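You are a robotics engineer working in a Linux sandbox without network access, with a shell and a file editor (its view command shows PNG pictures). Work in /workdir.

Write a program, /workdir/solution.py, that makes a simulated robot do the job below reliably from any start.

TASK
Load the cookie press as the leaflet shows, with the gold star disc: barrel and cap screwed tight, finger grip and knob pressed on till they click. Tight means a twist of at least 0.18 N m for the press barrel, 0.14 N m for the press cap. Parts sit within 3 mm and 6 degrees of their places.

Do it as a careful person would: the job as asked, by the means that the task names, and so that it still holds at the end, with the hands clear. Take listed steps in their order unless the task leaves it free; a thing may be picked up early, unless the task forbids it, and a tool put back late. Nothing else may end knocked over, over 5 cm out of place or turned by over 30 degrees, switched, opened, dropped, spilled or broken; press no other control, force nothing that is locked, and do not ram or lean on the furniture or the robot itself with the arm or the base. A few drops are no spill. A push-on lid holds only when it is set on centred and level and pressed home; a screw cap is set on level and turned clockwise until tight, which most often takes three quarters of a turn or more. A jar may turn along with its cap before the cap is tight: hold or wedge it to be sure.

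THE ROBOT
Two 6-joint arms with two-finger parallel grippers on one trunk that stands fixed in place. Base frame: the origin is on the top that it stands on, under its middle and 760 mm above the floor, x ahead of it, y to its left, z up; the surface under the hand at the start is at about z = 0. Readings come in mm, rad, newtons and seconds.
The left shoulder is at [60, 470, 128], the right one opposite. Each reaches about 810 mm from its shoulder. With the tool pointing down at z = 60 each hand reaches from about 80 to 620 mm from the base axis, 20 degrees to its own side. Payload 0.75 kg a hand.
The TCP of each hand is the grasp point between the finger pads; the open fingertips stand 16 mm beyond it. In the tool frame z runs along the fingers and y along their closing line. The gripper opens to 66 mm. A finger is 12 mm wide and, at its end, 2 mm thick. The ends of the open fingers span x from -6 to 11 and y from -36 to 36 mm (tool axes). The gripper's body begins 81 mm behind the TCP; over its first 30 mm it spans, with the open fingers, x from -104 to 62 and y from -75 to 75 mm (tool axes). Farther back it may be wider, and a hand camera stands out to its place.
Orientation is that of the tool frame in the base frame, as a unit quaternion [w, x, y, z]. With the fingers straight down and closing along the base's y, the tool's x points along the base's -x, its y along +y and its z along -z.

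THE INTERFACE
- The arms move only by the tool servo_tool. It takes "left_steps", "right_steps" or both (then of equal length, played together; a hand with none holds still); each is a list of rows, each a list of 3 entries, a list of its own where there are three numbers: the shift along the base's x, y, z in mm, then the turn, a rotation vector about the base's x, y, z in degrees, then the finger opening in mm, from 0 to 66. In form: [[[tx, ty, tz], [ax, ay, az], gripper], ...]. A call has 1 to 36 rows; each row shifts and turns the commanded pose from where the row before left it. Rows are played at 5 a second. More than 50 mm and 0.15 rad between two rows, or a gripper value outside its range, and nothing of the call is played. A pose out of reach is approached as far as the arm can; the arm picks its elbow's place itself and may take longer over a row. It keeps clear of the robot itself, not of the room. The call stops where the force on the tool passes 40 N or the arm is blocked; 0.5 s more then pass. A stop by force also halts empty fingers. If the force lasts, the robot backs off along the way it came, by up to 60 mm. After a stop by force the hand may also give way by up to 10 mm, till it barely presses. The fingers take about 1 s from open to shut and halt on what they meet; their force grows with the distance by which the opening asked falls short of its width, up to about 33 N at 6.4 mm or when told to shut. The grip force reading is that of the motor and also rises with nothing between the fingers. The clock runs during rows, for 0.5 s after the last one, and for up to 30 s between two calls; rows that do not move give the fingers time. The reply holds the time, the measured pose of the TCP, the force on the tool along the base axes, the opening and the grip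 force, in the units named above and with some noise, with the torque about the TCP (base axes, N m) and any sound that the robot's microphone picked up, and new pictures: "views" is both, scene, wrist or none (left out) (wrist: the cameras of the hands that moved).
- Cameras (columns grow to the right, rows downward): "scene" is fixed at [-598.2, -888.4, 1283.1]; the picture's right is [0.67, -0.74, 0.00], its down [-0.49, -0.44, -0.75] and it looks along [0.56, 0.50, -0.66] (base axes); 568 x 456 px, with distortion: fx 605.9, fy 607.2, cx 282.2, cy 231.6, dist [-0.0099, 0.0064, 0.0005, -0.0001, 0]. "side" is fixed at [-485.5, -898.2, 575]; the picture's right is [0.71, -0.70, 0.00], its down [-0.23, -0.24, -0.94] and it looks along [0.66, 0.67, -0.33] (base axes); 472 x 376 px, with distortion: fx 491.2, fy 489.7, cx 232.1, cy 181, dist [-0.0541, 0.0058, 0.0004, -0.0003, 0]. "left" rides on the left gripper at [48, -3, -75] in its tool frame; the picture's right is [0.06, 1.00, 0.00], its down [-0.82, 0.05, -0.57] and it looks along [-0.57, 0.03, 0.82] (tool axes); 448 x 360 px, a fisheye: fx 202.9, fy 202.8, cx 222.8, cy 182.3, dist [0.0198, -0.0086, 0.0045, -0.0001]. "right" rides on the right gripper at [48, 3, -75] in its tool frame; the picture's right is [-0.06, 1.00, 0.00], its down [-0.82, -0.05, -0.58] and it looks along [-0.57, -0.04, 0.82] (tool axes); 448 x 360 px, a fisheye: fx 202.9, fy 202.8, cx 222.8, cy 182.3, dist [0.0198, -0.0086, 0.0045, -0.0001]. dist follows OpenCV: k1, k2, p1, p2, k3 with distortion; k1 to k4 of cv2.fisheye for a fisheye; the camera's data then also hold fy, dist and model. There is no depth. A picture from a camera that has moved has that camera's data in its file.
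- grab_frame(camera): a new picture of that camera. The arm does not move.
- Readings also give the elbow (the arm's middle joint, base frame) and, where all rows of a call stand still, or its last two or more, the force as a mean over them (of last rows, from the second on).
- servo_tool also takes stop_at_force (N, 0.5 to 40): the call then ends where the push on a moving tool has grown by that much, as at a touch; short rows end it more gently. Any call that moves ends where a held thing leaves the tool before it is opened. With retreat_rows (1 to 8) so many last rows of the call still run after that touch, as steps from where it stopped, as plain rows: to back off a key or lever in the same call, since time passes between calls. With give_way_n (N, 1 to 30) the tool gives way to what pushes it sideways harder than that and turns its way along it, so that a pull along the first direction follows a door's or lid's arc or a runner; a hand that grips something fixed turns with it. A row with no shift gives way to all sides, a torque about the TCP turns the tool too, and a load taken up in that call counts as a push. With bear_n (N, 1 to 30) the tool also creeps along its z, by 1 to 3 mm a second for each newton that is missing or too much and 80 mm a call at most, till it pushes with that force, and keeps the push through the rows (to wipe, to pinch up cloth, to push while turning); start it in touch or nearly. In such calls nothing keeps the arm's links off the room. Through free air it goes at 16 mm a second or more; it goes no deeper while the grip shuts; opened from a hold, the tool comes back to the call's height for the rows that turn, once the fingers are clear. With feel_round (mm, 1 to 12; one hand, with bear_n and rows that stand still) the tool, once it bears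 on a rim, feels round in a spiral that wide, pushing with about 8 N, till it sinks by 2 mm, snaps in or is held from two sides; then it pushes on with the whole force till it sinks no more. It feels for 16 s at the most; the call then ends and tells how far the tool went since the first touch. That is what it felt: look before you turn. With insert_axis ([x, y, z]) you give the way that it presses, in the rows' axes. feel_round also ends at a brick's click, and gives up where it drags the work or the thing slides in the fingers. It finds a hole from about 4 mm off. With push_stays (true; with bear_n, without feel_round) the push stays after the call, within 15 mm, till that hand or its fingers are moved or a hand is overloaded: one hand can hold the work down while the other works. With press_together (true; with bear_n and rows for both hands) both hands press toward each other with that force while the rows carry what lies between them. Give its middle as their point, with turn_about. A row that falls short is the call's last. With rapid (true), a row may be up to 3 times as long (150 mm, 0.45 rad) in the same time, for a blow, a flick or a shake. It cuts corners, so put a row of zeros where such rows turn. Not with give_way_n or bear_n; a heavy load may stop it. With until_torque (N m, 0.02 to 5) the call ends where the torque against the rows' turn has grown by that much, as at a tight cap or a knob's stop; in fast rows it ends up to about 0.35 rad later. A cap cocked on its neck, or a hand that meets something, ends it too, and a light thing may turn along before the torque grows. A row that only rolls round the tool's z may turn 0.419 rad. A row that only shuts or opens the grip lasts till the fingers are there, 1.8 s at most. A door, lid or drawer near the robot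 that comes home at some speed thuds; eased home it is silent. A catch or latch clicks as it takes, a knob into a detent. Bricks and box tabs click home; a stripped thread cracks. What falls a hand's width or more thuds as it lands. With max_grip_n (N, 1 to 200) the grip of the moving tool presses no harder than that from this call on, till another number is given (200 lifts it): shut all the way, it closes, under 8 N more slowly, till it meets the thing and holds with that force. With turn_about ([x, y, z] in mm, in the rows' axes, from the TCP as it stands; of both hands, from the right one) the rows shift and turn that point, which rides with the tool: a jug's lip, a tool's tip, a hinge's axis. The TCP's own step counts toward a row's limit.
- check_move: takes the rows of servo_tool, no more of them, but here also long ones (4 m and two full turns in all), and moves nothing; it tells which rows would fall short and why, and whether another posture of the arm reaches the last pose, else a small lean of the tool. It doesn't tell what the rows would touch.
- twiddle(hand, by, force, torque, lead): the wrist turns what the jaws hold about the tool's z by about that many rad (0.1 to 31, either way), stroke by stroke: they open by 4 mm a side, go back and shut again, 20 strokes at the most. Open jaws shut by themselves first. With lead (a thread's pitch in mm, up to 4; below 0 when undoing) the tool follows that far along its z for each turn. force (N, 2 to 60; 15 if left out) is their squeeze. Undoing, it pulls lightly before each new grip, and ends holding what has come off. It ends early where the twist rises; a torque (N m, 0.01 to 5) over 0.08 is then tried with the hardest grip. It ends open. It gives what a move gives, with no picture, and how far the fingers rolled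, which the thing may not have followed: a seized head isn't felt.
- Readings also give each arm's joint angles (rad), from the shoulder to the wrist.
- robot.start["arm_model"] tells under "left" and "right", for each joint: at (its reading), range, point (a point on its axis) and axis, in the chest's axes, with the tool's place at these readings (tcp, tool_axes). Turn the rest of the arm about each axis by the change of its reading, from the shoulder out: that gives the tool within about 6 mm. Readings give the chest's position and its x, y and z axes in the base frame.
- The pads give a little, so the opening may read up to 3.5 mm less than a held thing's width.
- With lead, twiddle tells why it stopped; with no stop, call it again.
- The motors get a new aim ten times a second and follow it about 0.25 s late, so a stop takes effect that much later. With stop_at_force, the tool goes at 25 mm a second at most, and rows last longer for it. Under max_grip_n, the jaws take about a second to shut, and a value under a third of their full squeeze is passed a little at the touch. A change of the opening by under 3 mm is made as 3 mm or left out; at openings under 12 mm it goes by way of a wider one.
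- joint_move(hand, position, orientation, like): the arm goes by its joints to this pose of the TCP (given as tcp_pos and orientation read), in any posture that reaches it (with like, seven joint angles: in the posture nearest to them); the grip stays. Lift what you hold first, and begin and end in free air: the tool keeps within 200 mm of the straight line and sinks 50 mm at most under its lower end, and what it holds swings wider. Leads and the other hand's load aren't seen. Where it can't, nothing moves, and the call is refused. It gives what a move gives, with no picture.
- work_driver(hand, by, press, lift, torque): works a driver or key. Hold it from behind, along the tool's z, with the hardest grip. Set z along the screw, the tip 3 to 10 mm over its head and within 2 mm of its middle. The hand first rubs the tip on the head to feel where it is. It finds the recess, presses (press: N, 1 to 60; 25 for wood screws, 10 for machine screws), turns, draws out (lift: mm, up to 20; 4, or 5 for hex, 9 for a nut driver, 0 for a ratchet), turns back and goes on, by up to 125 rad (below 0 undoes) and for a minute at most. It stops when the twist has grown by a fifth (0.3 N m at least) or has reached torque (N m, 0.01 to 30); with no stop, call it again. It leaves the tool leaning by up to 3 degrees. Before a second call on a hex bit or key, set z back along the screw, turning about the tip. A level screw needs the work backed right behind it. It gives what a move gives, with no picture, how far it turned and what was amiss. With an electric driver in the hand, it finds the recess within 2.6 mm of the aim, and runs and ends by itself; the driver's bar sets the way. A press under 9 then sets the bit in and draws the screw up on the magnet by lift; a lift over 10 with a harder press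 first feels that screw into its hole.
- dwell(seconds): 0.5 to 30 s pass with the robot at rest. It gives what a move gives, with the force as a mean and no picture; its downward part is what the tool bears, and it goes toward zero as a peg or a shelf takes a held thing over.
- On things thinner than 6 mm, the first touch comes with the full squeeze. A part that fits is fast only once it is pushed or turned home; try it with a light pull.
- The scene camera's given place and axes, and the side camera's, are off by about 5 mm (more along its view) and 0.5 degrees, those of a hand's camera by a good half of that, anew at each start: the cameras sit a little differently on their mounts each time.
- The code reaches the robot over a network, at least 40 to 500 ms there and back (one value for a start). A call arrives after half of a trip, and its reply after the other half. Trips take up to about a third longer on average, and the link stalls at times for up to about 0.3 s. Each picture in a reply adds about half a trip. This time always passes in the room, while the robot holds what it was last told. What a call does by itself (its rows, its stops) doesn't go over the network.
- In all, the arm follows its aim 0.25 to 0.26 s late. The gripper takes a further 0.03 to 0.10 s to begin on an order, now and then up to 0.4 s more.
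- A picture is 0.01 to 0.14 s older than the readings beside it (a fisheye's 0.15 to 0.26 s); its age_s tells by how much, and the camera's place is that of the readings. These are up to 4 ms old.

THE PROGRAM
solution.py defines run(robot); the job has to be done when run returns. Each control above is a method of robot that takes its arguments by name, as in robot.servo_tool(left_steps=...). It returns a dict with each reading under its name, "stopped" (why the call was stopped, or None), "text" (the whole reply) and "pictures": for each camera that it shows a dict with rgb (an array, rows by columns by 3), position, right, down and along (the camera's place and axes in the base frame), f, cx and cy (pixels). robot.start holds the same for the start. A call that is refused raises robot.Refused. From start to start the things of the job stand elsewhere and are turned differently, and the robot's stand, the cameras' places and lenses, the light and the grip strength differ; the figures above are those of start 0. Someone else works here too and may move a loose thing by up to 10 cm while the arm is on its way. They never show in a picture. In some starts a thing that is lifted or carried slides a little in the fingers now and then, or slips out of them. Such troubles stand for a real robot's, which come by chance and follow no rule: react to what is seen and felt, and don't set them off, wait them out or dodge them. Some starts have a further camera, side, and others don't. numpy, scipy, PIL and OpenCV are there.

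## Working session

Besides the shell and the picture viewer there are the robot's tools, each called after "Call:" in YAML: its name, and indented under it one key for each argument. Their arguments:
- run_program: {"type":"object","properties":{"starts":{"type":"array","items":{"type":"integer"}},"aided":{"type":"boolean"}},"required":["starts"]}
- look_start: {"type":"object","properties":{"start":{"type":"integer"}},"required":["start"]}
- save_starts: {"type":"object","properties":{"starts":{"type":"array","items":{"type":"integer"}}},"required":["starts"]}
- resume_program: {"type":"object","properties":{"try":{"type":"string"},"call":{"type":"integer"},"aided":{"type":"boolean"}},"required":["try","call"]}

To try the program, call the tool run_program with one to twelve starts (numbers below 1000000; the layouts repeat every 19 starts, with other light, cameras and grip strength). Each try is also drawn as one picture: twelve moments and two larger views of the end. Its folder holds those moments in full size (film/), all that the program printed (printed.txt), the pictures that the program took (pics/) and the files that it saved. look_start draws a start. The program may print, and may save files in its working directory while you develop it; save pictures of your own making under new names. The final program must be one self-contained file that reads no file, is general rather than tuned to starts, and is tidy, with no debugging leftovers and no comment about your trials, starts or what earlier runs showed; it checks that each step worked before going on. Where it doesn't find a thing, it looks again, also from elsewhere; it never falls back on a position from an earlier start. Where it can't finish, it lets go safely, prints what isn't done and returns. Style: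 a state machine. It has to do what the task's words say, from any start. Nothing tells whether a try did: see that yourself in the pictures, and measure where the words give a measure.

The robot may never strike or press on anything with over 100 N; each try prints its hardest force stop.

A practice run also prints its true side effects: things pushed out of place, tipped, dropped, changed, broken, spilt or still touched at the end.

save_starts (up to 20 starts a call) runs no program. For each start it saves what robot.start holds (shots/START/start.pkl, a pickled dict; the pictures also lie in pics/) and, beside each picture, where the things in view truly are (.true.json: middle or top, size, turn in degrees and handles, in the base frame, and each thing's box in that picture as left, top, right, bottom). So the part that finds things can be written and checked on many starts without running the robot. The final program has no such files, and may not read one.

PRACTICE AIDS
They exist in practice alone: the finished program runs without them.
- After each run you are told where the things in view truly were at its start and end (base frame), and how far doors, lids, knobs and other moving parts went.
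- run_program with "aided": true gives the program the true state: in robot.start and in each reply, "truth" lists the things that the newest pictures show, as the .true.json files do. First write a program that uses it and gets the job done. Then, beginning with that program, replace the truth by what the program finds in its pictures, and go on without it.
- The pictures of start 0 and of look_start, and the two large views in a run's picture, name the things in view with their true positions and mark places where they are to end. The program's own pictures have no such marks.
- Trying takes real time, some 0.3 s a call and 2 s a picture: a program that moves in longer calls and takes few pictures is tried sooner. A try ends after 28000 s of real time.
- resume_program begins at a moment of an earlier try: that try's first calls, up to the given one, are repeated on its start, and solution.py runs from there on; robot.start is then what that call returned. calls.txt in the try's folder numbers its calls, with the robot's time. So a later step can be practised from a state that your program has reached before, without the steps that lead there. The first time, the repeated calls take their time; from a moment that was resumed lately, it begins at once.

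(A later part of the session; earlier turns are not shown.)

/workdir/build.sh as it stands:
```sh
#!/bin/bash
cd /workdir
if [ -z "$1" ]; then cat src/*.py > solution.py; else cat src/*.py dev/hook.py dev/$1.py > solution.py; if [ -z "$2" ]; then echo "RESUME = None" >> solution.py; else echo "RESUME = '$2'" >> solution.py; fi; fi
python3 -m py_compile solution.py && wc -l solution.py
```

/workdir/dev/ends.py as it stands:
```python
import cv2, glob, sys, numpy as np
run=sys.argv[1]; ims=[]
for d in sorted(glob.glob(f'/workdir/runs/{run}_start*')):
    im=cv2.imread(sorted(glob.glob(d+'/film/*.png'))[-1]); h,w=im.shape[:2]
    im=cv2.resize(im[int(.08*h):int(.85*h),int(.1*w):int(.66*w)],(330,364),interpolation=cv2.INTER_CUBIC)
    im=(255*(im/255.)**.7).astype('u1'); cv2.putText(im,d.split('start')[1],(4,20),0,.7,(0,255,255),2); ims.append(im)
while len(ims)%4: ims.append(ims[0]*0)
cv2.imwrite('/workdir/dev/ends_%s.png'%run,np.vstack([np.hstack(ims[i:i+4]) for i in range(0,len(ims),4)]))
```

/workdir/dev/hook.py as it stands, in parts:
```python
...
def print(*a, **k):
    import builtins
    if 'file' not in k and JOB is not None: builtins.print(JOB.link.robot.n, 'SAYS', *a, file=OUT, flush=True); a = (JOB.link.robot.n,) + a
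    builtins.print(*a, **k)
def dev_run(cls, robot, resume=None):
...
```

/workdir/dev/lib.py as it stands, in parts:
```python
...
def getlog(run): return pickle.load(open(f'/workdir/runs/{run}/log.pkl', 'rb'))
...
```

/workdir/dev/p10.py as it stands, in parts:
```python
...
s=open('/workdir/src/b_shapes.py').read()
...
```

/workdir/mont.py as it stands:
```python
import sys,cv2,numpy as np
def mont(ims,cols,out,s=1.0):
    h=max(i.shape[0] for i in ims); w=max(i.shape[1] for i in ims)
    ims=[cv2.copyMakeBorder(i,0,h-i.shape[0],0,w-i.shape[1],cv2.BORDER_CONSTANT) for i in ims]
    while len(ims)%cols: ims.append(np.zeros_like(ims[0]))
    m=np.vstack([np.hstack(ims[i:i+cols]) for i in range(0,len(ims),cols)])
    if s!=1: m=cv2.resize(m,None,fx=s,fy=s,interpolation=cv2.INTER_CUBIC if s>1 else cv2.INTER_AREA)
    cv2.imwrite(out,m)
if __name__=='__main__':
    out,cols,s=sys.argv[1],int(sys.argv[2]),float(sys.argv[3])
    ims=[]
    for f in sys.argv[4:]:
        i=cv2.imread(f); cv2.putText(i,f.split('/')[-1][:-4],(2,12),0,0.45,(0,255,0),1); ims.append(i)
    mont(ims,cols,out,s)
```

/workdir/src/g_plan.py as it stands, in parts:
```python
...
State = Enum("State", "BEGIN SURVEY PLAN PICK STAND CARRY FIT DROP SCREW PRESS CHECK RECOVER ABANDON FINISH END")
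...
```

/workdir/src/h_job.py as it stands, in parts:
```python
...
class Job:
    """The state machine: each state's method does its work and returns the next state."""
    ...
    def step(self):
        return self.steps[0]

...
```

Call:
run_program:
  starts: [174,175,176,177,178,179,180,181,182,183,184,185]

```text
start 174: the program ran to its end; ended at 1032 s after 700 calls; force stops 0; side effects: none; picture: runs/035_start174/film.png
truly, at the start (base frame, mm): cookie press foot middle [188.0, 47.0, 26.0], turned -85.0 degrees; star disc middle [116.0, 141.0, 21.0], turned -85.0 degrees; dough log middle [222.0, 250.0, 51.0], turned -85.0 degrees; press plunger middle [278.0, -72.0, 66.0], turned -85.0 degrees; press barrel middle [259.0, 168.0, 70.0], turned -85.0 degrees; press cap middle [147.0, -67.0, 26.0], turned -85.0 degrees; finger grip middle [293.0, 55.0, 18.0], turned -85.0 degrees; plunger knob middle [244.0, -155.0, 28.0], turned -85.0 degrees; bottle stopper middle [308.0, 406.0, 305.0], turned 24.0 degrees; wire bail middle [308.0, 406.0, 299.0], turned to 0.0 degrees (shut 0.0, open 115.0); orange half middle [350.0, -368.0, 28.0], turned 4.0 degrees; cup of rice middle [332.0, -540.0, 26.0], turned 4.0 degrees; orange half middle [292.0, -407.0, 28.0], turned 4.0 degrees; cream jug middle [498.0, -618.0, 73.0], turned -156.0 degrees; fruit plate middle [310.0, -371.0, 11.0], turned 4.0 degrees; beach stone middle [420.0, 394.0, 163.0], turned -165.0 degrees
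truly, at the end (base frame, mm): cookie press foot middle [188.0, 61.0, 26.0], turned -165.0 degrees; star disc middle [189.0, 62.0, 25.0], turned 145.0 degrees; dough log middle [187.0, 63.0, 65.0], turned -128.0 degrees; press plunger middle [187.0, 61.0, 158.0], turned -116.0 degrees; press barrel middle [188.0, 61.0, 83.0], turned -31.0 degrees; press cap middle [188.0, 61.0, 143.0], turned 27.0 degrees; finger grip middle [188.0, 61.0, 151.0], turned -72.0 degrees; plunger knob middle [187.0, 61.0, 216.0], turned -111.0 degrees; orange half middle [292.0, -407.0, 28.0], turned 4.0 degrees; orange half middle [287.0, -338.0, 28.0], turned 4.0 degrees; orange half middle [350.0, -368.0, 28.0], turned 4.0 degrees; fruit plate middle [310.0, -371.0, 11.0], turned 4.0 degrees; wire bail middle [308.0, 406.0, 299.0], turned to 0.0 degrees (shut 0.0, open 115.0); bottle stopper middle [308.0, 406.0, 305.0], turned 24.0 degrees; cup of rice middle [332.0, -540.0, 26.0], turned 4.0 degrees; clover disc middle [109.0, 231.0, 21.0], turned -85.0 degrees
truly, parts that move: wire bail turns from 0 (shut) to 115 (open) degrees: 0 at the start, 0 to 0 on the way, 0 at the end
Setback: the barrel slid in the fingers.

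start 175: the program ran to its end; ended at 809 s after 613 calls; force stops 0; side effects: none; picture: runs/035_start175/film.png
truly, at the start (base frame, mm): cookie press foot middle [202.0, 104.0, 26.0], turned -89.0 degrees; star disc middle [136.0, 203.0, 21.0], turned -89.0 degrees; dough log middle [250.0, 305.0, 51.0], turned -89.0 degrees; press plunger middle [283.0, -20.0, 66.0], turned -89.0 degrees; press barrel middle [281.0, 220.0, 70.0], turned -89.0 degrees; press cap middle [153.0, -7.0, 26.0], turned -89.0 degrees; finger grip middle [307.0, 105.0, 18.0], turned -89.0 degrees; plunger knob middle [244.0, -101.0, 28.0], turned -89.0 degrees; bottle stopper middle [346.0, 463.0, 305.0], turned 21.0 degrees; wire bail middle [346.0, 463.0, 299.0], turned to 0.0 degrees (shut 0.0, open 115.0); cream jug middle [473.0, -570.0, 73.0], turned -159.0 degrees; glass water bottle middle [346.0, 463.0, 153.0], turned 21.0 degrees; cup of rice middle [312.0, -482.0, 26.0], turned 1.0 degrees; beach stone middle [485.0, 473.0, 160.0], turned -150.0 degrees; beach stone middle [512.0, 381.0, 162.0], turned 110.0 degrees; beach stone middle [518.0, 411.0, 145.0], turned -105.0 degrees
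truly, at the end (base frame, mm): cookie press foot middle [197.0, 118.0, 26.0], turned 97.0 degrees; star disc middle [198.0, 117.0, 25.0], turned 46.0 degrees; dough log middle [199.0, 119.0, 65.0], turned 142.0 degrees; press plunger middle [198.0, 119.0, 158.0], turned 150.0 degrees; press barrel middle [197.0, 118.0, 83.0], turned -134.0 degrees; press cap middle [197.0, 118.0, 143.0], turned -69.0 degrees; finger grip middle [197.0, 118.0, 151.0], turned 105.0 degrees; plunger knob middle [198.0, 119.0, 216.0], turned -90.0 degrees; orange half middle [280.0, -347.0, 28.0], turned 1.0 degrees; cup of rice middle [312.0, -482.0, 26.0], turned 1.0 degrees; bottle stopper middle [346.0, 463.0, 305.0], turned 21.0 degrees; orange half middle [341.0, -312.0, 28.0], turned 1.0 degrees; fruit plate middle [300.0, -312.0, 11.0], turned 1.0 degrees; orange half middle [280.0, -277.0, 28.0], turned 1.0 degrees; clover disc middle [135.0, 293.0, 21.0], turned -89.0 degrees; walnut middle [272.0, -612.0, 23.0], turned -149.0 degrees
truly, parts that move: wire bail turns from 0 (shut) to 115 (open) degrees: 0 at the start, 0 to 0 on the way, 0 at the end

start 176: the program ran to its end; ended at 839 s after 604 calls; force stops 0; side effects: none; picture: runs/035_start176/film.png
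truly, at the start (base frame, mm): cookie press foot middle [222.0, 36.0, 26.0], turned -100.0 degrees; star disc middle [176.0, 146.0, 21.0], turned -100.0 degrees; dough log middle [307.0, 224.0, 51.0], turned -100.0 degrees; press plunger middle [279.0, -101.0, 66.0], turned -100.0 degrees; press barrel middle [321.0, 135.0, 70.0], turned -100.0 degrees; press cap middle [154.0, -64.0, 26.0], turned -100.0 degrees; finger grip middle [326.0, 17.0, 18.0], turned -100.0 degrees; plunger knob middle [225.0, -173.0, 28.0], turned -100.0 degrees; wire bail middle [421.0, 384.0, 299.0], turned to 0.0 degrees (shut 0.0, open 115.0); bottle stopper middle [421.0, 384.0, 305.0], turned 13.0 degrees; glass water bottle middle [421.0, 384.0, 153.0], turned 13.0 degrees; baking board middle [242.0, 32.0, 10.0], turned -100.0 degrees; beach stone middle [560.0, 374.0, 160.0], turned -158.0 degrees; clover disc middle [192.0, 234.0, 21.0], turned -100.0 degrees; glass globe vase middle [584.0, 323.0, 122.0], turned -7.0 degrees; beach stone middle [603.0, 391.0, 149.0], turned -58.0 degrees
truly, at the end (base frame, mm): cookie press foot middle [217.0, 39.0, 26.0], turned 76.0 degrees; star disc middle [217.0, 38.0, 25.0], turned 38.0 degrees; dough log middle [216.0, 40.0, 65.0], turned 140.0 degrees; press plunger middle [217.0, 39.0, 158.0], turned 166.0 degrees; press barrel middle [217.0, 39.0, 83.0], turned -148.0 degrees; press cap middle [217.0, 39.0, 143.0], turned -45.0 degrees; finger grip middle [217.0, 39.0, 151.0], turned -46.0 degrees; plunger knob middle [217.0, 39.0, 216.0], turned -100.0 degrees; orange half middle [245.0, -410.0, 28.0], turned -7.0 degrees; orange half middle [310.0, -383.0, 28.0], turned -7.0 degrees; orange half middle [254.0, -341.0,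 28.0], turned -7.0 degrees; fruit plate middle [270.0, -378.0, 11.0], turned -7.0 degrees; wire bail middle [421.0, 384.0, 299.0], turned to 0.0 degrees (shut 0.0, open 115.0); bottle stopper middle [421.0, 384.0, 305.0], turned 13.0 degrees; cup of rice middle [258.0, -548.0, 26.0], turned -7.0 degrees; clover disc middle [192.0, 234.0, 21.0], turned -100.0 degrees
truly, parts that move: wire bail turns from 0 (shut) to 115 (open) degrees: 0 at the start, 0 to 0 on the way, 0 at the end

start 177: the simulator could not run this start; take another

start 178: the program ran to its end; ended at 950 s after 669 calls; force stops 0; side effects: none; picture: runs/035_start178/film.png
truly, at the start (base frame, mm): cookie press foot middle [209.0, 10.0, 26.0], turned -96.0 degrees; star disc middle [155.0, 116.0, 21.0], turned -96.0 degrees; dough log middle [281.0, 203.0, 51.0], turned -96.0 degrees; press plunger middle [274.0, -123.0, 66.0], turned -96.0 degrees; press barrel middle [301.0, 115.0, 70.0], turned -96.0 degrees; press cap middle [147.0, -94.0, 26.0], turned -96.0 degrees; finger grip middle [313.0, -2.0, 18.0], turned -96.0 degrees; plunger knob middle [226.0, -198.0, 28.0], turned -96.0 degrees; bottle stopper middle [396.0, 377.0, 305.0], turned 15.0 degrees; glass water bottle middle [396.0, 377.0, 153.0], turned 15.0 degrees; baking board middle [229.0, 8.0, 10.0], turned -96.0 degrees; glass globe vase middle [562.0, 324.0, 122.0], turned -4.0 degrees; clover disc middle [165.0, 206.0, 21.0], turned -96.0 degrees; orange half middle [263.0, -355.0, 28.0], turned -4.0 degrees; cut glass bowl middle [506.0, 542.0, 55.0], turned -4.0 degrees; orange half middle [321.0, -394.0, 28.0], turned -4.0 degrees
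truly, at the end (base frame, mm): cookie press foot middle [215.0, 21.0, 26.0], turned -121.0 degrees; star disc middle [214.0, 22.0, 25.0], turned -166.0 degrees; dough log middle [216.0, 23.0, 65.0], turned -113.0 degrees; press plunger middle [216.0, 21.0, 158.0], turned -78.0 degrees; press barrel middle [215.0, 21.0, 83.0], turned 14.0 degrees; press cap middle [215.0, 21.0, 143.0], turned -83.0 degrees; finger grip middle [215.0, 21.0, 151.0], turned -56.0 degrees; plunger knob middle [216.0, 21.0, 216.0], turned -108.0 degrees; orange half middle [257.0, -424.0, 28.0], turned -5.0 degrees; orange half middle [263.0, -355.0, 28.0], turned -4.0 degrees; orange half middle [321.0, -394.0, 28.0], turned -4.0 degrees; fruit plate middle [280.0, -391.0, 11.0], turned -4.0 degrees; bottle stopper middle [396.0, 377.0, 305.0], turned 15.0 degrees; cup of rice middle [277.0, -561.0, 26.0], turned -4.0 degrees; clover disc middle [165.0, 206.0, 21.0], turned -96.0 degrees; glass water bottle middle [396.0, 377.0, 153.0], turned 15.0 degrees
truly, parts that move: wire bail turns from 0 (shut) to 115 (open) degrees: 0.1 at the start, 0.1 to 0.1 on the way, 0.1 at the end

start 179: the program ran to its end; ended at 983 s after 658 calls; force stops 0; side effects: none; picture: runs/035_start179/film.png
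truly, at the start (base frame, mm): cookie press foot middle [188.0, 112.0, 26.0], turned -79.0 degrees; star disc middle [105.0, 198.0, 21.0], turned -79.0 degrees; dough log middle [199.0, 318.0, 51.0], turned -79.0 degrees; press plunger middle [290.0, 5.0, 66.0], turned -79.0 degrees; press barrel middle [245.0, 240.0, 70.0], turned -79.0 degrees; press cap middle [160.0, -5.0, 26.0], turned -79.0 degrees; finger grip middle [291.0, 132.0, 18.0], turned -79.0 degrees; plunger knob middle [266.0, -82.0, 28.0], turned -79.0 degrees; cup of rice middle [376.0, -441.0, 26.0], turned 9.0 degrees; cream jug middle [548.0, -506.0, 73.0], turned -151.0 degrees; walnut middle [354.0, -575.0, 23.0], turned -141.0 degrees; walnut middle [393.0, -590.0, 23.0], turned 99.0 degrees; nut bowl middle [369.0, -594.0, 21.0], turned 9.0 degrees; walnut middle [360.0, -616.0, 23.0], turned -21.0 degrees; orange half middle [326.0, -312.0, 28.0], turned 9.0 degrees; orange half middle [381.0, -268.0, 28.0], turned 9.0 degrees
truly, at the end (base frame, mm): cookie press foot middle [187.0, 126.0, 26.0], turned -169.0 degrees; star disc middle [188.0, 125.0, 25.0], turned 144.0 degrees; dough log middle [187.0, 126.0, 65.0], turned -141.0 degrees; press plunger middle [188.0, 126.0, 158.0], turned -119.0 degrees; press barrel middle [187.0, 126.0, 83.0], turned -34.0 degrees; press cap middle [187.0, 126.0, 143.0], turned 28.0 degrees; finger grip middle [187.0, 126.0, 151.0], turned 122.0 degrees; plunger knob middle [188.0, 126.0, 216.0], turned -80.0 degrees; cup of rice middle [376.0, -441.0, 26.0], turned 9.0 degrees; orange half middle [326.0, -312.0, 28.0], turned 9.0 degrees; orange half middle [315.0, -243.0, 28.0], turned 9.0 degrees; fruit plate middle [341.0, -274.0, 11.0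], turned 9.0 degrees; orange half middle [381.0, -268.0, 28.0], turned 9.0 degrees; clover disc middle [88.0, 286.0, 21.0], turned -79.0 degrees; walnut middle [354.0, -575.0, 23.0], turned -141.0 degrees; nut bowl middle [369.0, -594.0, 21.0], turned 9.0 degrees
Setback: the finger grip isn't where it seemed to be.

start 180: the program ran to its end; ended at 847 s after 615 calls; force stops 0; side effects: none; picture: runs/035_start180/film.png
truly, at the start (base frame, mm): cookie press foot middle [223.0, 71.0, 26.0], turned -92.0 degrees; star disc middle [161.0, 173.0, 21.0], turned -92.0 degrees; dough log middle [279.0, 270.0, 51.0], turned -92.0 degrees; press plunger middle [300.0, -56.0, 66.0], turned -92.0 degrees; press barrel middle [306.0, 184.0, 70.0], turned -92.0 degrees; press cap middle [170.0, -37.0, 26.0], turned -92.0 degrees; finger grip middle [328.0, 68.0, 18.0], turned -92.0 degrees; plunger knob middle [258.0, -135.0, 28.0], turned -92.0 degrees; wire bail middle [367.0, 417.0, 299.0], turned to 0.0 degrees (shut 0.0, open 115.0); bottle stopper middle [367.0, 417.0, 305.0], turned 22.0 degrees; glass water bottle middle [367.0, 417.0, 153.0], turned 22.0 degrees; cup of rice middle [348.0, -529.0, 26.0], turned 2.0 degrees; orange half middle [314.0, -395.0, 28.0], turned 2.0 degrees; orange half middle [374.0, -359.0, 28.0], turned 2.0 degrees; cream jug middle [510.0, -615.0, 73.0], turned -158.0 degrees; fruit plate middle [333.0, -360.0, 11.0], turned 2.0 degrees
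truly, at the end (base frame, mm): cookie press foot middle [217.0, 91.0, 26.0], turned -140.0 degrees; star disc middle [217.0, 90.0, 25.0], turned -175.0 degrees; dough log middle [215.0, 91.0, 65.0], turned -114.0 degrees; press plunger middle [216.0, 91.0, 158.0], turned -113.0 degrees; press barrel middle [217.0, 91.0, 83.0], turned -5.0 degrees; press cap middle [217.0, 91.0, 143.0], turned 35.0 degrees; finger grip middle [217.0, 91.0, 151.0], turned 94.0 degrees; plunger knob middle [216.0, 91.0, 216.0], turned -103.0 degrees; orange half middle [314.0, -395.0, 28.0], turned 2.0 degrees; wire bail middle [367.0, 417.0, 299.0], turned to 0.0 degrees (shut 0.0, open 115.0); orange half middle [312.0, -325.0, 28.0], turned 2.0 degrees; fruit plate middle [333.0, -360.0, 11.0], turned 2.0 degrees; orange half middle [374.0, -359.0, 28.0], turned 2.0 degrees; cup of rice middle [348.0, -529.0, 26.0], turned 2.0 degrees; clover disc middle [164.0, 263.0, 21.0], turned -92.0 degrees; glass water bottle middle [367.0, 417.0, 153.0], turned 22.0 degrees
truly, parts that move: wire bail turns from 0 (shut) to 115 (open) degrees: 0 at the start, 0 to 0 on the way, 0 at the end

start 181: the program ran to its end; ended at 846 s after 638 calls; force stops 0; side effects: none; picture: runs/035_start181/film.png
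truly, at the start (base frame, mm): cookie press foot middle [180.0, 79.0, 26.0], turned -90.0 degrees; star disc middle [115.0, 179.0, 21.0], turned -90.0 degrees; dough log middle [230.0, 279.0, 51.0], turned -90.0 degrees; press plunger middle [260.0, -46.0, 66.0], turned -90.0 degrees; press barrel middle [260.0, 194.0, 70.0], turned -90.0 degrees; press cap middle [130.0, -31.0, 26.0], turned -90.0 degrees; finger grip middle [285.0, 79.0, 18.0], turned -90.0 degrees; plunger knob middle [220.0, -126.0, 28.0], turned -90.0 degrees; wire bail middle [318.0, 473.0, 299.0], turned to 0.0 degrees (shut 0.0, open 115.0); bottle stopper middle [318.0, 473.0, 305.0], turned 22.0 degrees; glass water bottle middle [318.0, 473.0, 153.0], turned 22.0 degrees; cream jug middle [469.0, -557.0, 73.0], turned -158.0 degrees; glass globe vase middle [489.0, 439.0, 122.0], turned 2.0 degrees; beach stone middle [531.0, 391.0, 156.0], turned 74.0 degrees; cup of rice middle [306.0, -473.0, 26.0], turned 2.0 degrees; pine cone middle [395.0, 623.0, 40.0], turned 2.0 degrees
truly, at the end (base frame, mm): cookie press foot middle [183.0, 96.0, 26.0], turned -131.0 degrees; star disc middle [183.0, 97.0, 25.0], turned 179.0 degrees; dough log middle [183.0, 96.0, 65.0], turned -109.0 degrees; press plunger middle [183.0, 96.0, 158.0], turned -99.0 degrees; press barrel middle [183.0, 96.0, 83.0], turned 3.0 degrees; press cap middle [183.0, 96.0, 143.0], turned 42.0 degrees; finger grip middle [183.0, 96.0, 151.0], turned 94.0 degrees; plunger knob middle [183.0, 96.0, 216.0], turned -101.0 degrees; orange half middle [271.0, -339.0, 28.0], turned 2.0 degrees; cup of rice middle [306.0, -473.0, 26.0], turned 2.0 degrees; orange half middle [330.0, -302.0, 28.0], turned 2.0 degrees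; fruit plate middle [290.0, -303.0, 11.0], turned 2.0 degrees; orange half middle [268.0, -269.0, 28.0], turned 2.0 degrees; bottle stopper middle [318.0, 473.0, 305.0], turned 22.0 degrees; wire bail middle [318.0, 473.0, 299.0], turned to 0.0 degrees (shut 0.0, open 115.0); clover disc middle [115.0, 269.0, 21.0], turned -90.0 degrees
truly, parts that move: wire bail turns from 0 (shut) to 115 (open) degrees: 0 at the start, 0 to 0 on the way, 0 at the end
Setback: the left arm stopped in row 9 (left hand): the held thing left the tool; the commanded pose is now the measured one.

start 182: the program ran to its end; ended at 1056 s after 656 calls; force stops 0; side effects: none; picture: runs/035_start182/film.png
truly, at the start (base frame, mm): cookie press foot middle [190.0, 114.0, 26.0], turned -93.0 degrees; star disc middle [129.0, 217.0, 21.0], turned -93.0 degrees; dough log middle [249.0, 311.0, 51.0], turned -93.0 degrees; press plunger middle [263.0, -15.0, 66.0], turned -93.0 degrees; press barrel middle [275.0, 225.0, 70.0], turned -93.0 degrees; press cap middle [134.0, 6.0, 26.0], turned -93.0 degrees; finger grip middle [294.0, 109.0, 18.0], turned -93.0 degrees; plunger knob middle [220.0, -93.0, 28.0], turned -93.0 degrees; bottle stopper middle [348.0, 466.0, 305.0], turned 18.0 degrees; wire bail middle [348.0, 466.0, 299.0], turned to 0.0 degrees (shut 0.0, open 115.0); cream jug middle [427.0, -572.0, 73.0], turned -162.0 degrees; cup of rice middle [270.0, -477.0, 26.0], turned -2.0 degrees; glass water bottle middle [348.0, 466.0, 153.0], turned 18.0 degrees; orange half middle [307.0, -308.0, 28.0], turned -2.0 degrees; orange half middle [245.0, -340.0, 28.0], turned -2.0 degrees; walnut middle [259.0, -626.0, 23.0], turned 88.0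 degrees
truly, at the end (base frame, mm): cookie press foot middle [181.0, 128.0, 26.0], turned -153.0 degrees; star disc middle [180.0, 128.0, 25.0], turned 177.0 degrees; dough log middle [180.0, 129.0, 65.0], turned -111.0 degrees; press plunger middle [180.0, 128.0, 158.0], turned -112.0 degrees; press barrel middle [181.0, 128.0, 83.0], turned -20.0 degrees; press cap middle [181.0, 128.0, 143.0], turned 34.0 degrees; finger grip middle [181.0, 128.0, 151.0], turned 93.0 degrees; plunger knob middle [180.0, 128.0, 216.0], turned -104.0 degrees; orange half middle [245.0, -340.0, 28.0], turned -2.0 degrees; cup of rice middle [270.0, -477.0, 26.0], turned -2.0 degrees; orange half middle [307.0, -308.0, 28.0], turned -2.0 degrees; fruit plate middle [266.0, -306.0, 11.0], turned -2.0 degrees; orange half middle [247.0, -271.0, 28.0], turned -2.0 degrees; clover disc middle [134.0, 306.0, 21.0], turned -93.0 degrees; cream jug middle [427.0, -572.0, 73.0], turned -162.0 degrees; walnut middle [224.0, -604.0, 23.0], turned -152.0 degrees
truly, parts that move: wire bail turns from 0 (shut) to 115 (open) degrees: 0 at the start, 0 to 0 on the way, 0 at the end
Setback: the left arm stopped in row 9 (left hand): the held thing left the tool; the commanded pose is now the measured one.

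start 183: the program ran to its end; ended at 1086 s after 723 calls; force stops 0; side effects: none; picture: runs/035_start183/film.png
truly, at the start (base frame, mm): cookie press foot middle [200.0, 79.0, 26.0], turned -87.0 degrees; star disc middle [129.0, 175.0, 21.0], turned -87.0 degrees; dough log middle [238.0, 281.0, 51.0], turned -87.0 degrees; press plunger middle [287.0, -41.0, 66.0], turned -87.0 degrees; press barrel middle [273.0, 198.0, 70.0], turned -87.0 degrees; press cap middle [157.0, -34.0, 26.0], turned -87.0 degrees; finger grip middle [305.0, 85.0, 18.0], turned -87.0 degrees; plunger knob middle [252.0, -123.0, 28.0], turned -87.0 degrees; bottle stopper middle [349.0, 454.0, 305.0], turned 20.0 degrees; wire bail middle [349.0, 454.0, 299.0], turned to 0.0 degrees (shut 0.0, open 115.0); cream jug middle [458.0, -581.0, 73.0], turned -160.0 degrees; cup of rice middle [298.0, -490.0, 26.0], turned 0.0 degrees; orange half middle [330.0, -320.0, 28.0], turned 0.0 degrees; orange half middle [269.0, -355.0, 28.0], turned 0.0 degrees; fruit plate middle [289.0, -320.0, 11.0], turned 0.0 degrees; walnut middle [292.0, -640.0, 23.0], turned 90.0 degrees
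truly, at the end (base frame, mm): cookie press foot middle [198.0, 108.0, 26.0], turned -123.0 degrees; star disc middle [198.0, 107.0, 25.0], turned -176.0 degrees; dough log middle [197.0, 107.0, 65.0], turned -120.0 degrees; press plunger middle [198.0, 107.0, 158.0], turned -118.0 degrees; press barrel middle [198.0, 108.0, 83.0], turned 2.0 degrees; press cap middle [198.0, 108.0, 143.0], turned 40.0 degrees; finger grip middle [198.0, 108.0, 151.0], turned 108.0 degrees; plunger knob middle [198.0, 107.0, 216.0], turned -99.0 degrees; orange half middle [269.0, -355.0, 28.0], turned 0.0 degrees; cup of rice middle [298.0, -490.0, 26.0], turned 0.0 degrees; orange half middle [330.0, -320.0, 28.0], turned 0.0 degrees; orange half middle [269.0, -285.0, 28.0], turned 0.0 degrees; fruit plate middle [289.0, -320.0, 11.0], turned 0.0 degrees; wire bail middle [349.0, 454.0, 299.0], turned to 0.0 degrees (shut 0.0, open 115.0); bottle stopper middle [349.0, 454.0, 305.0], turned 20.0 degrees; clover disc middle [124.0, 264.0, 21.0], turned -87.0 degrees
truly, parts that move: wire bail turns from 0 (shut) to 115 (open) degrees: 0 at the start, 0 to 0 on the way, 0 at the end
Setback: the left arm stopped in row 5 (left hand): the held thing left the tool; the commanded pose is now the measured one.

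start 184: the program ran to its end; ended at 815 s after 621 calls; force stops 0; side effects: none; picture: runs/035_start184/film.png
truly, at the start (base frame, mm): cookie press foot middle [212.0, 99.0, 26.0], turned -84.0 degrees; star disc middle [137.0, 191.0, 21.0], turned -84.0 degrees; dough log middle [241.0, 303.0, 51.0], turned -84.0 degrees; press plunger middle [304.0, -18.0, 66.0], turned -84.0 degrees; press barrel middle [280.0, 221.0, 70.0], turned -84.0 degrees; press cap middle [173.0, -16.0, 26.0], turned -84.0 degrees; finger grip middle [316.0, 109.0, 18.0], turned -84.0 degrees; plunger knob middle [272.0, -101.0, 28.0], turned -84.0 degrees; bottle stopper middle [315.0, 466.0, 305.0], turned 27.0 degrees; wire bail middle [315.0, 466.0, 299.0], turned to 0.0 degrees (shut 0.0, open 115.0); glass water bottle middle [315.0, 466.0, 153.0], turned 27.0 degrees; beach stone middle [453.0, 491.0, 160.0], turned -144.0 degrees; beach stone middle [492.0, 433.0, 145.0], turned -99.0 degrees; beach stone middle [536.0, 403.0, 156.0], turned 79.0 degrees; beach stone middle [490.0, 518.0, 149.0], turned -44.0 degrees; cup of rice middle [386.0, -477.0, 26.0], turned 7.0 degrees
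truly, at the end (base frame, mm): cookie press foot middle [212.0, 121.0, 26.0], turned -137.0 degrees; star disc middle [212.0, 121.0, 25.0], turned -173.0 degrees; dough log middle [212.0, 123.0, 65.0], turned -88.0 degrees; press plunger middle [212.0, 121.0, 158.0], turned -92.0 degrees; press barrel middle [212.0, 121.0, 83.0], turned -2.0 degrees; press cap middle [212.0, 121.0, 143.0], turned 48.0 degrees; finger grip middle [212.0, 121.0, 151.0], turned 106.0 degrees; plunger knob middle [212.0, 121.0, 216.0], turned -86.0 degrees; orange half middle [339.0, -347.0, 28.0], turned 7.0 degrees; bottle stopper middle [315.0, 466.0, 305.0], turned 27.0 degrees; wire bail middle [315.0, 466.0, 299.0], turned to 0.0 degrees (shut 0.0, open 115.0); cup of rice middle [386.0, -477.0, 26.0], turned 7.0 degrees; orange half middle [331.0, -277.0, 28.0], turned 7.0 degrees; fruit plate middle [355.0, -310.0, 11.0], turned 7.0 degrees; orange half middle [395.0, -305.0, 28.0], turned 7.0 degrees; clover disc middle [128.0, 281.0, 21.0], turned -84.0 degrees
truly, parts that move: wire bail turns from 0 (shut) to 115 (open) degrees: 0 at the start, 0 to 0 on the way, 0 at the end
Setback: the dough isn't where it was.

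start 185: the program ran to its end; ended at 861 s after 620 calls; force stops 0; side effects: none; picture: runs/035_start185/film.png
truly, at the start (base frame, mm): cookie press foot middle [179.0, 99.0, 26.0], turned -91.0 degrees; star disc middle [116.0, 200.0, 21.0], turned -91.0 degrees; dough log middle [233.0, 298.0, 51.0], turned -91.0 degrees; press plunger middle [257.0, -28.0, 66.0], turned -91.0 degrees; press barrel middle [262.0, 212.0, 70.0], turned -91.0 degrees; press cap middle [127.0, -10.0, 26.0], turned -91.0 degrees; finger grip middle [284.0, 97.0, 18.0], turned -91.0 degrees; plunger knob middle [215.0, -107.0, 28.0], turned -91.0 degrees; wire bail middle [330.0, 485.0, 299.0], turned to 0.0 degrees (shut 0.0, open 115.0); bottle stopper middle [330.0, 485.0, 305.0], turned 20.0 degrees; beach stone middle [495.0, 401.0, 162.0], turned 109.0 degrees; beach stone middle [469.0, 492.0, 160.0], turned -151.0 degrees; cream jug middle [444.0, -550.0, 73.0], turned -160.0 degrees; glass water bottle middle [330.0, 485.0, 153.0], turned 20.0 degrees; beach stone middle [501.0, 430.0, 145.0], turned -106.0 degrees; beach stone middle [540.0, 395.0, 156.0], turned 72.0 degrees
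truly, at the end (base frame, mm): cookie press foot middle [172.0, 121.0, 26.0], turned -172.0 degrees; dough log middle [172.0, 120.0, 65.0], turned -150.0 degrees; press plunger middle [172.0, 121.0, 158.0], turned -138.0 degrees; press barrel middle [172.0, 121.0, 83.0], turned -38.0 degrees; press cap middle [172.0, 121.0, 143.0], turned 0.0 degrees; finger grip middle [172.0, 121.0, 151.0], turned 93.0 degrees; plunger knob middle [172.0, 121.0, 216.0], turned -103.0 degrees; cup of rice middle [284.0, -460.0, 26.0], turned 0.0 degrees; orange half middle [254.0, -325.0, 28.0], turned 0.0 degrees; orange half middle [315.0, -290.0, 28.0], turned 0.0 degrees; fruit plate middle [274.0, -290.0, 11.0], turned 0.0 degrees; orange half middle [254.0, -255.0, 28.0], turned 0.0 degrees; bottle stopper middle [330.0, 485.0, 305.0], turned 20.0 degrees; wire bail middle [330.0, 485.0, 299.0], turned to 0.0 degrees (shut 0.0, open 115.0); walnut middle [242.0, -589.0, 23.0], turned -150.0 degrees; cream jug middle [444.0, -550.0, 73.0], turned -160.0 degrees
truly, parts that move: wire bail turns from 0 (shut) to 115 (open) degrees: 0 at the start, 0 to 0 on the way, 0 at the end
Setback: the dough isn't where it was.
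```

```bash
cd /workdir; python3 dev/ends.py 035; python3 - <<'E'
import cv2,glob,numpy as np
fs=[f for f in sorted(glob.glob('runs/035_start185/pics/*_left.png'))]
print([f.split('/')[-1][:3] for f in fs[:45]])
ims=[]
for f in [fs[i] for i in (6,12,15,17,21,22,23,24,27)]:
    im=cv2.imread(f); cv2.putText(im,f.split('/')[-1][:3],(4,20),0,.7,(0,255,255),2); ims.append(im)
cv2.imwrite('dev/m185.png',cv2.resize(np.vstack([np.hstack(ims[i:i+3]) for i in (0,3,6)]),None,fx=.85,fy=.85))
E
```

```text
['000', '006', '008', '011', '013', '016', '022', '025', '028', '031', '033', '035', '038', '040', '041', '043', '048', '055', '059', '061', '079', '082', '084', '086', '089', '091', '092', '095', '102', '125', '141', '146', '169', '175', '207', '210', '216', '218', '220', '223', '225', '227', '229', '238', '240']
```

View /workdir/dev/m185.png

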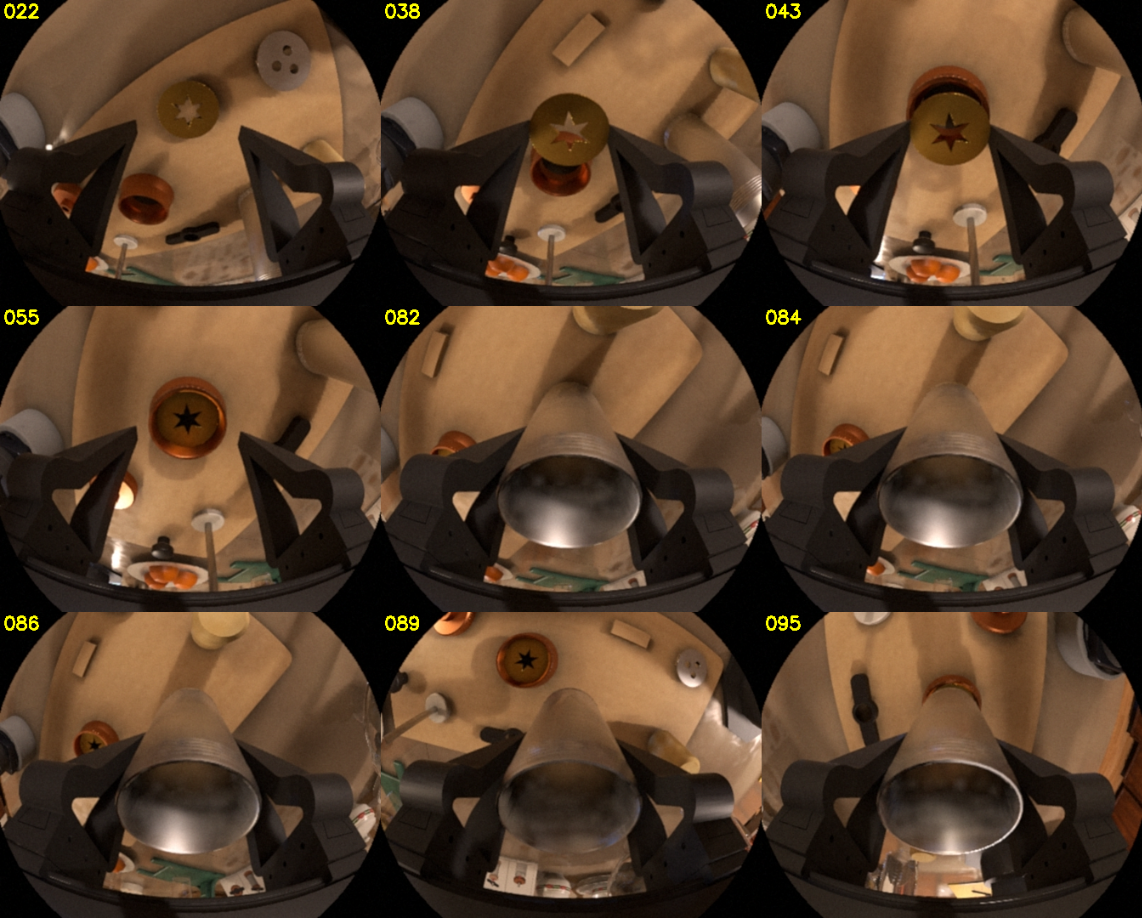

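View /workdir/dev/ends_035.png

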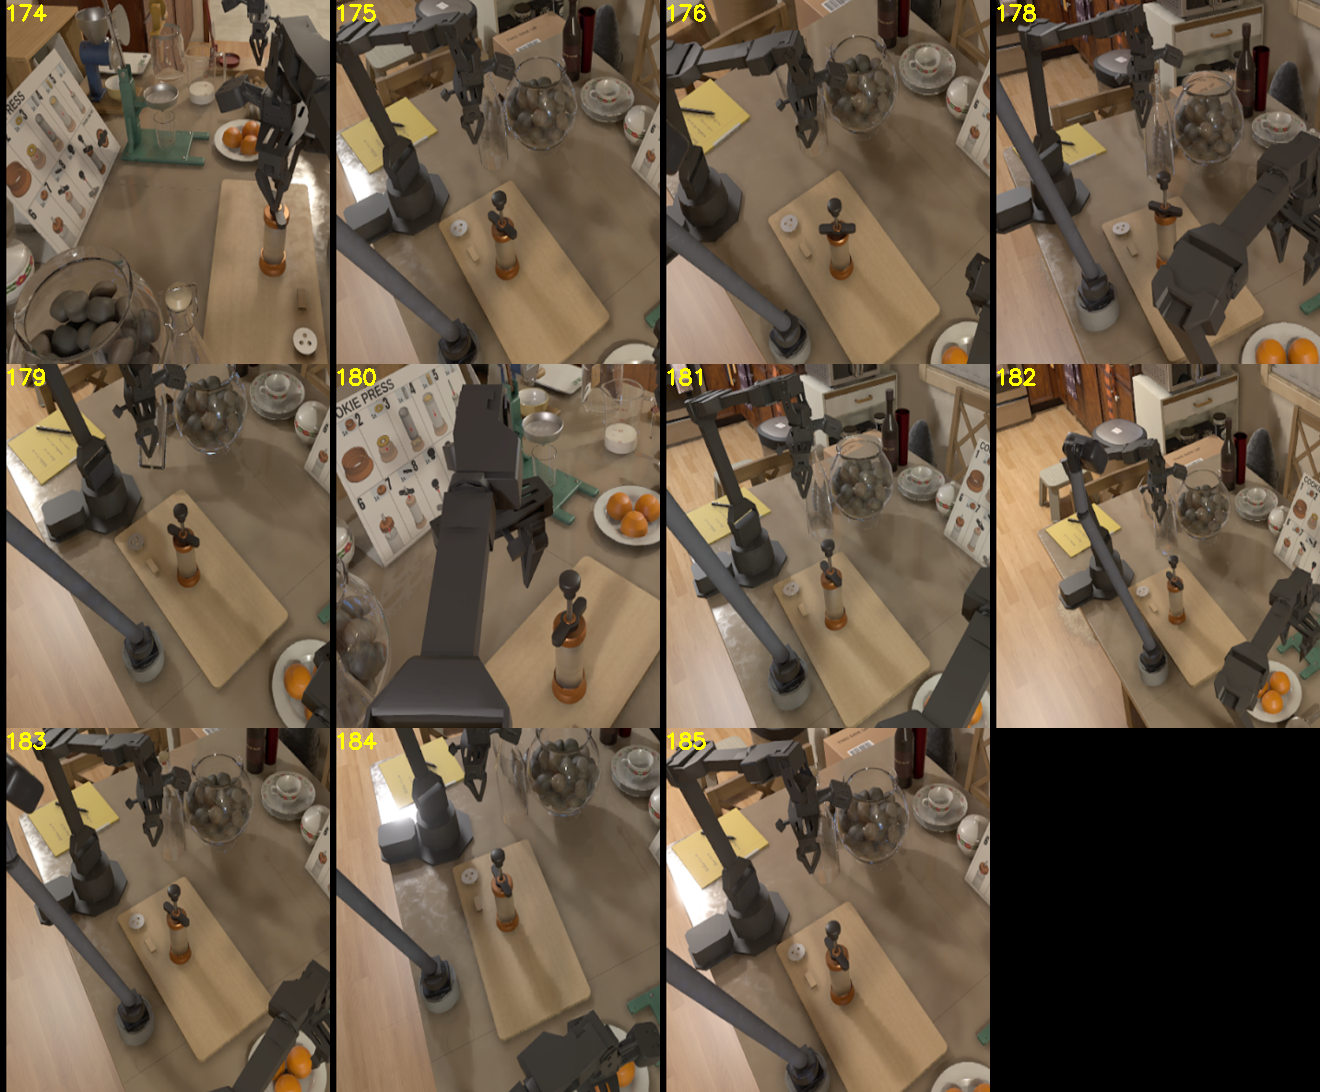

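```bash
cd /workdir; cat > dev/e20.py <<'E'
def run(robot):
    old=Job.plan
    def plan(s):
        if s.steps and s.step.part is s.world.grip: return State.FINISH
        return old(s)
    Job.plan=plan
    dev_run(Job, robot, RESUME)
E
./build.sh e20
```

```text
2153 solution.py
```

Call:
run_program:
  starts: [175,176]
  aided: true

```text
start 175: the program ran to its end; ended at 591 s after 437 calls; force stops 0; side effects: none; picture: runs/036_start175/film.png
truly, at the start (base frame, mm): cookie press foot middle [202.0, 104.0, 26.0], turned -89.0 degrees; star disc middle [136.0, 203.0, 21.0], turned -89.0 degrees; dough log middle [250.0, 305.0, 51.0], turned -89.0 degrees; press plunger middle [283.0, -20.0, 66.0], turned -89.0 degrees; press barrel middle [281.0, 220.0, 70.0], turned -89.0 degrees; press cap middle [153.0, -7.0, 26.0], turned -89.0 degrees; finger grip middle [307.0, 105.0, 18.0], turned -89.0 degrees; plunger knob middle [244.0, -101.0, 28.0], turned -89.0 degrees; bottle stopper middle [346.0, 463.0, 305.0], turned 21.0 degrees; wire bail middle [346.0, 463.0, 299.0], turned to 0.0 degrees (shut 0.0, open 115.0); cream jug middle [473.0, -570.0, 73.0], turned -159.0 degrees; glass water bottle middle [346.0, 463.0, 153.0], turned 21.0 degrees; cup of rice middle [312.0, -482.0, 26.0], turned 1.0 degrees; beach stone middle [485.0, 473.0, 160.0], turned -150.0 degrees; beach stone middle [512.0, 381.0, 162.0], turned 110.0 degrees; beach stone middle [518.0, 411.0, 145.0], turned -105.0 degrees
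truly, at the end (base frame, mm): cookie press foot middle [200.0, 124.0, 26.0], turned -173.0 degrees; star disc middle [199.0, 125.0, 25.0], turned 136.0 degrees; dough log middle [201.0, 126.0, 65.0], turned -136.0 degrees; press plunger middle [200.0, 125.0, 158.0], turned -125.0 degrees; press barrel middle [200.0, 124.0, 83.0], turned -39.0 degrees; press cap middle [200.0, 124.0, 143.0], turned 15.0 degrees; finger grip middle [307.0, 105.0, 18.0], turned -89.0 degrees; plunger knob middle [244.0, -101.0, 28.0], turned -89.0 degrees; orange half middle [280.0, -347.0, 28.0], turned 1.0 degrees; cup of rice middle [312.0, -482.0, 26.0], turned 1.0 degrees; bottle stopper middle [346.0, 463.0, 305.0], turned 21.0 degrees; wire bail middle [346.0, 463.0, 299.0], turned to 0.0 degrees (shut 0.0, open 115.0); orange half middle [341.0, -312.0, 28.0], turned 1.0 degrees; fruit plate middle [300.0, -312.0, 11.0], turned 1.0 degrees; orange half middle [280.0, -277.0, 28.0], turned 1.0 degrees; clover disc middle [135.0, 293.0, 21.0], turned -89.0 degrees
truly, parts that move: wire bail turns from 0 (shut) to 115 (open) degrees: 0 at the start, 0 to 0 on the way, 0 at the end
437 Not done: the finger grip isn't fitted.
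437 Not done: the knob isn't fitted.

start 176: the program ran to its end; ended at 632 s after 451 calls; force stops 0; side effects: none; picture: runs/036_start176/film.png
truly, at the start (base frame, mm): cookie press foot middle [222.0, 36.0, 26.0], turned -100.0 degrees; star disc middle [176.0, 146.0, 21.0], turned -100.0 degrees; dough log middle [307.0, 224.0, 51.0], turned -100.0 degrees; press plunger middle [279.0, -101.0, 66.0], turned -100.0 degrees; press barrel middle [321.0, 135.0, 70.0], turned -100.0 degrees; press cap middle [154.0, -64.0, 26.0], turned -100.0 degrees; finger grip middle [326.0, 17.0, 18.0], turned -100.0 degrees; plunger knob middle [225.0, -173.0, 28.0], turned -100.0 degrees; wire bail middle [421.0, 384.0, 299.0], turned to 0.0 degrees (shut 0.0, open 115.0); bottle stopper middle [421.0, 384.0, 305.0], turned 13.0 degrees; glass water bottle middle [421.0, 384.0, 153.0], turned 13.0 degrees; baking board middle [242.0, 32.0, 10.0], turned -100.0 degrees; beach stone middle [560.0, 374.0, 160.0], turned -158.0 degrees; clover disc middle [192.0, 234.0, 21.0], turned -100.0 degrees; glass globe vase middle [584.0, 323.0, 122.0], turned -7.0 degrees; beach stone middle [603.0, 391.0, 149.0], turned -58.0 degrees
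truly, at the end (base frame, mm): cookie press foot middle [221.0, 48.0, 26.0], turned -178.0 degrees; star disc middle [220.0, 48.0, 25.0], turned 143.0 degrees; dough log middle [220.0, 49.0, 65.0], turned -131.0 degrees; press plunger middle [220.0, 48.0, 158.0], turned -104.0 degrees; press barrel middle [221.0, 48.0, 83.0], turned -44.0 degrees; press cap middle [221.0, 48.0, 143.0], turned 30.0 degrees; finger grip middle [326.0, 17.0, 18.0], turned -100.0 degrees; plunger knob middle [225.0, -173.0, 28.0], turned -100.0 degrees; orange half middle [245.0, -410.0, 28.0], turned -7.0 degrees; orange half middle [310.0, -383.0, 28.0], turned -7.0 degrees; orange half middle [254.0, -341.0, 28.0], turned -7.0 degrees; fruit plate middle [270.0, -378.0, 11.0], turned -7.0 degrees; bottle stopper middle [421.0, 384.0, 305.0], turned 13.0 degrees; wire bail middle [421.0, 384.0, 299.0], turned to 0.0 degrees (shut 0.0, open 115.0); cup of rice middle [258.0, -548.0, 26.0], turned -7.0 degrees; clover disc middle [192.0, 234.0, 21.0], turned -100.0 degrees
truly, parts that move: wire bail turns from 0 (shut) to 115 (open) degrees: 0 at the start, 0 to 0 on the way, 0 at the end
451 Not done: the finger grip isn't fitted.
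451 Not done: the knob isn't fitted.
```

```bash
cd /workdir; ./build.sh; md5sum solution.py dev/final_v2.py; cd dev; cat > t52.py <<'E'
from lib import *
import os
for run in sys.argv[1:]:
    log=getlog(run); cks=sorted((int(f.split('_')[0]),f.split('_')[1][:-4]) for f in os.listdir(f'/workdir/runs/{run}/ck'))
    for (a,s),(b,_) in zip(cks,cks[1:]):
        if s=='SCREW':
            o=[]
            for n,k,r in log[a:b]:
                if n=='servo_tool':
                    rot=sum(x[1][2] for x in k['left_steps'])
                    if rot<-5: o.append('%.0f/%.0f'%(100*r['left_wrist_torque'][2],r['left_ft_force'][2])+('*' if rot<-10 else ''))
                    elif rot>30: o.append('[back %.0f]'%(100*r['left_wrist_torque'][2]))
            print(run,a,' '.join(o))
E
OMP_NUM_THREADS=1 python3 t52.py 036_start175 036_start176
```

```text
2036 solution.py
56c07540d6bc5a00bd8fa19dbbefa83a  solution.py
56c07540d6bc5a00bd8fa19dbbefa83a  dev/final_v2.py
036_start175 99 1/11* 4/11* 4/11* 6/12* 2/13* -4/8* 7/6* 2/8* 5/7* [back 1] [back 0] -1/13* 1/15* 0/14* 8/14* 3/14* 1/17* 4/18* 1/19* 5/18* [back -2] [back 2] 2/12* -1/17* 2/17* 23/15* 24/19 31/22 36/29 40/28
036_start175 356 0/10* 6/10* 1/10* 6/10* 8/10* 3/8* 1/8* 4/6* 5/6* [back 3] [back -3] 2/12* 0/12* 5/11* 4/14* 5/12* 3/17* 4/10* 3/10* 4/8* [back -4] [back -2] 6/12* 6/12* 13/14* 4/17 8/25 20/8* 24/17 19/21 20/24 28/27 32/25
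036_start176 97 7/5* 3/6* 1/7* 1/6* 7/8* 1/8* 6/4* 4/4* -1/3* 4/4 [back -2] [back -3] 0/11* 1/12* -2/14* 2/14* 10/13* 3/16* 3/14* 1/15* 3/14* 2/15 [back -4] [back 0] 5/13* 2/16* 5/14* 20/14* 25/20 28/25 35/30 34/29
036_start176 373 6/8* 5/6* 3/8* 5/7* 5/8* 6/10* 5/8* 2/8* -1/9* [back -2] [back -5] 2/12* 4/11* 3/13* 3/12* 7/12* 4/18* 1/12* 3/10* 5/11* [back 1] [back 0] 3/9* 2/9* 13/10* 21/16 23/20 20/22 22/33 28/27 21/25 8/27 27/26 32/26
```

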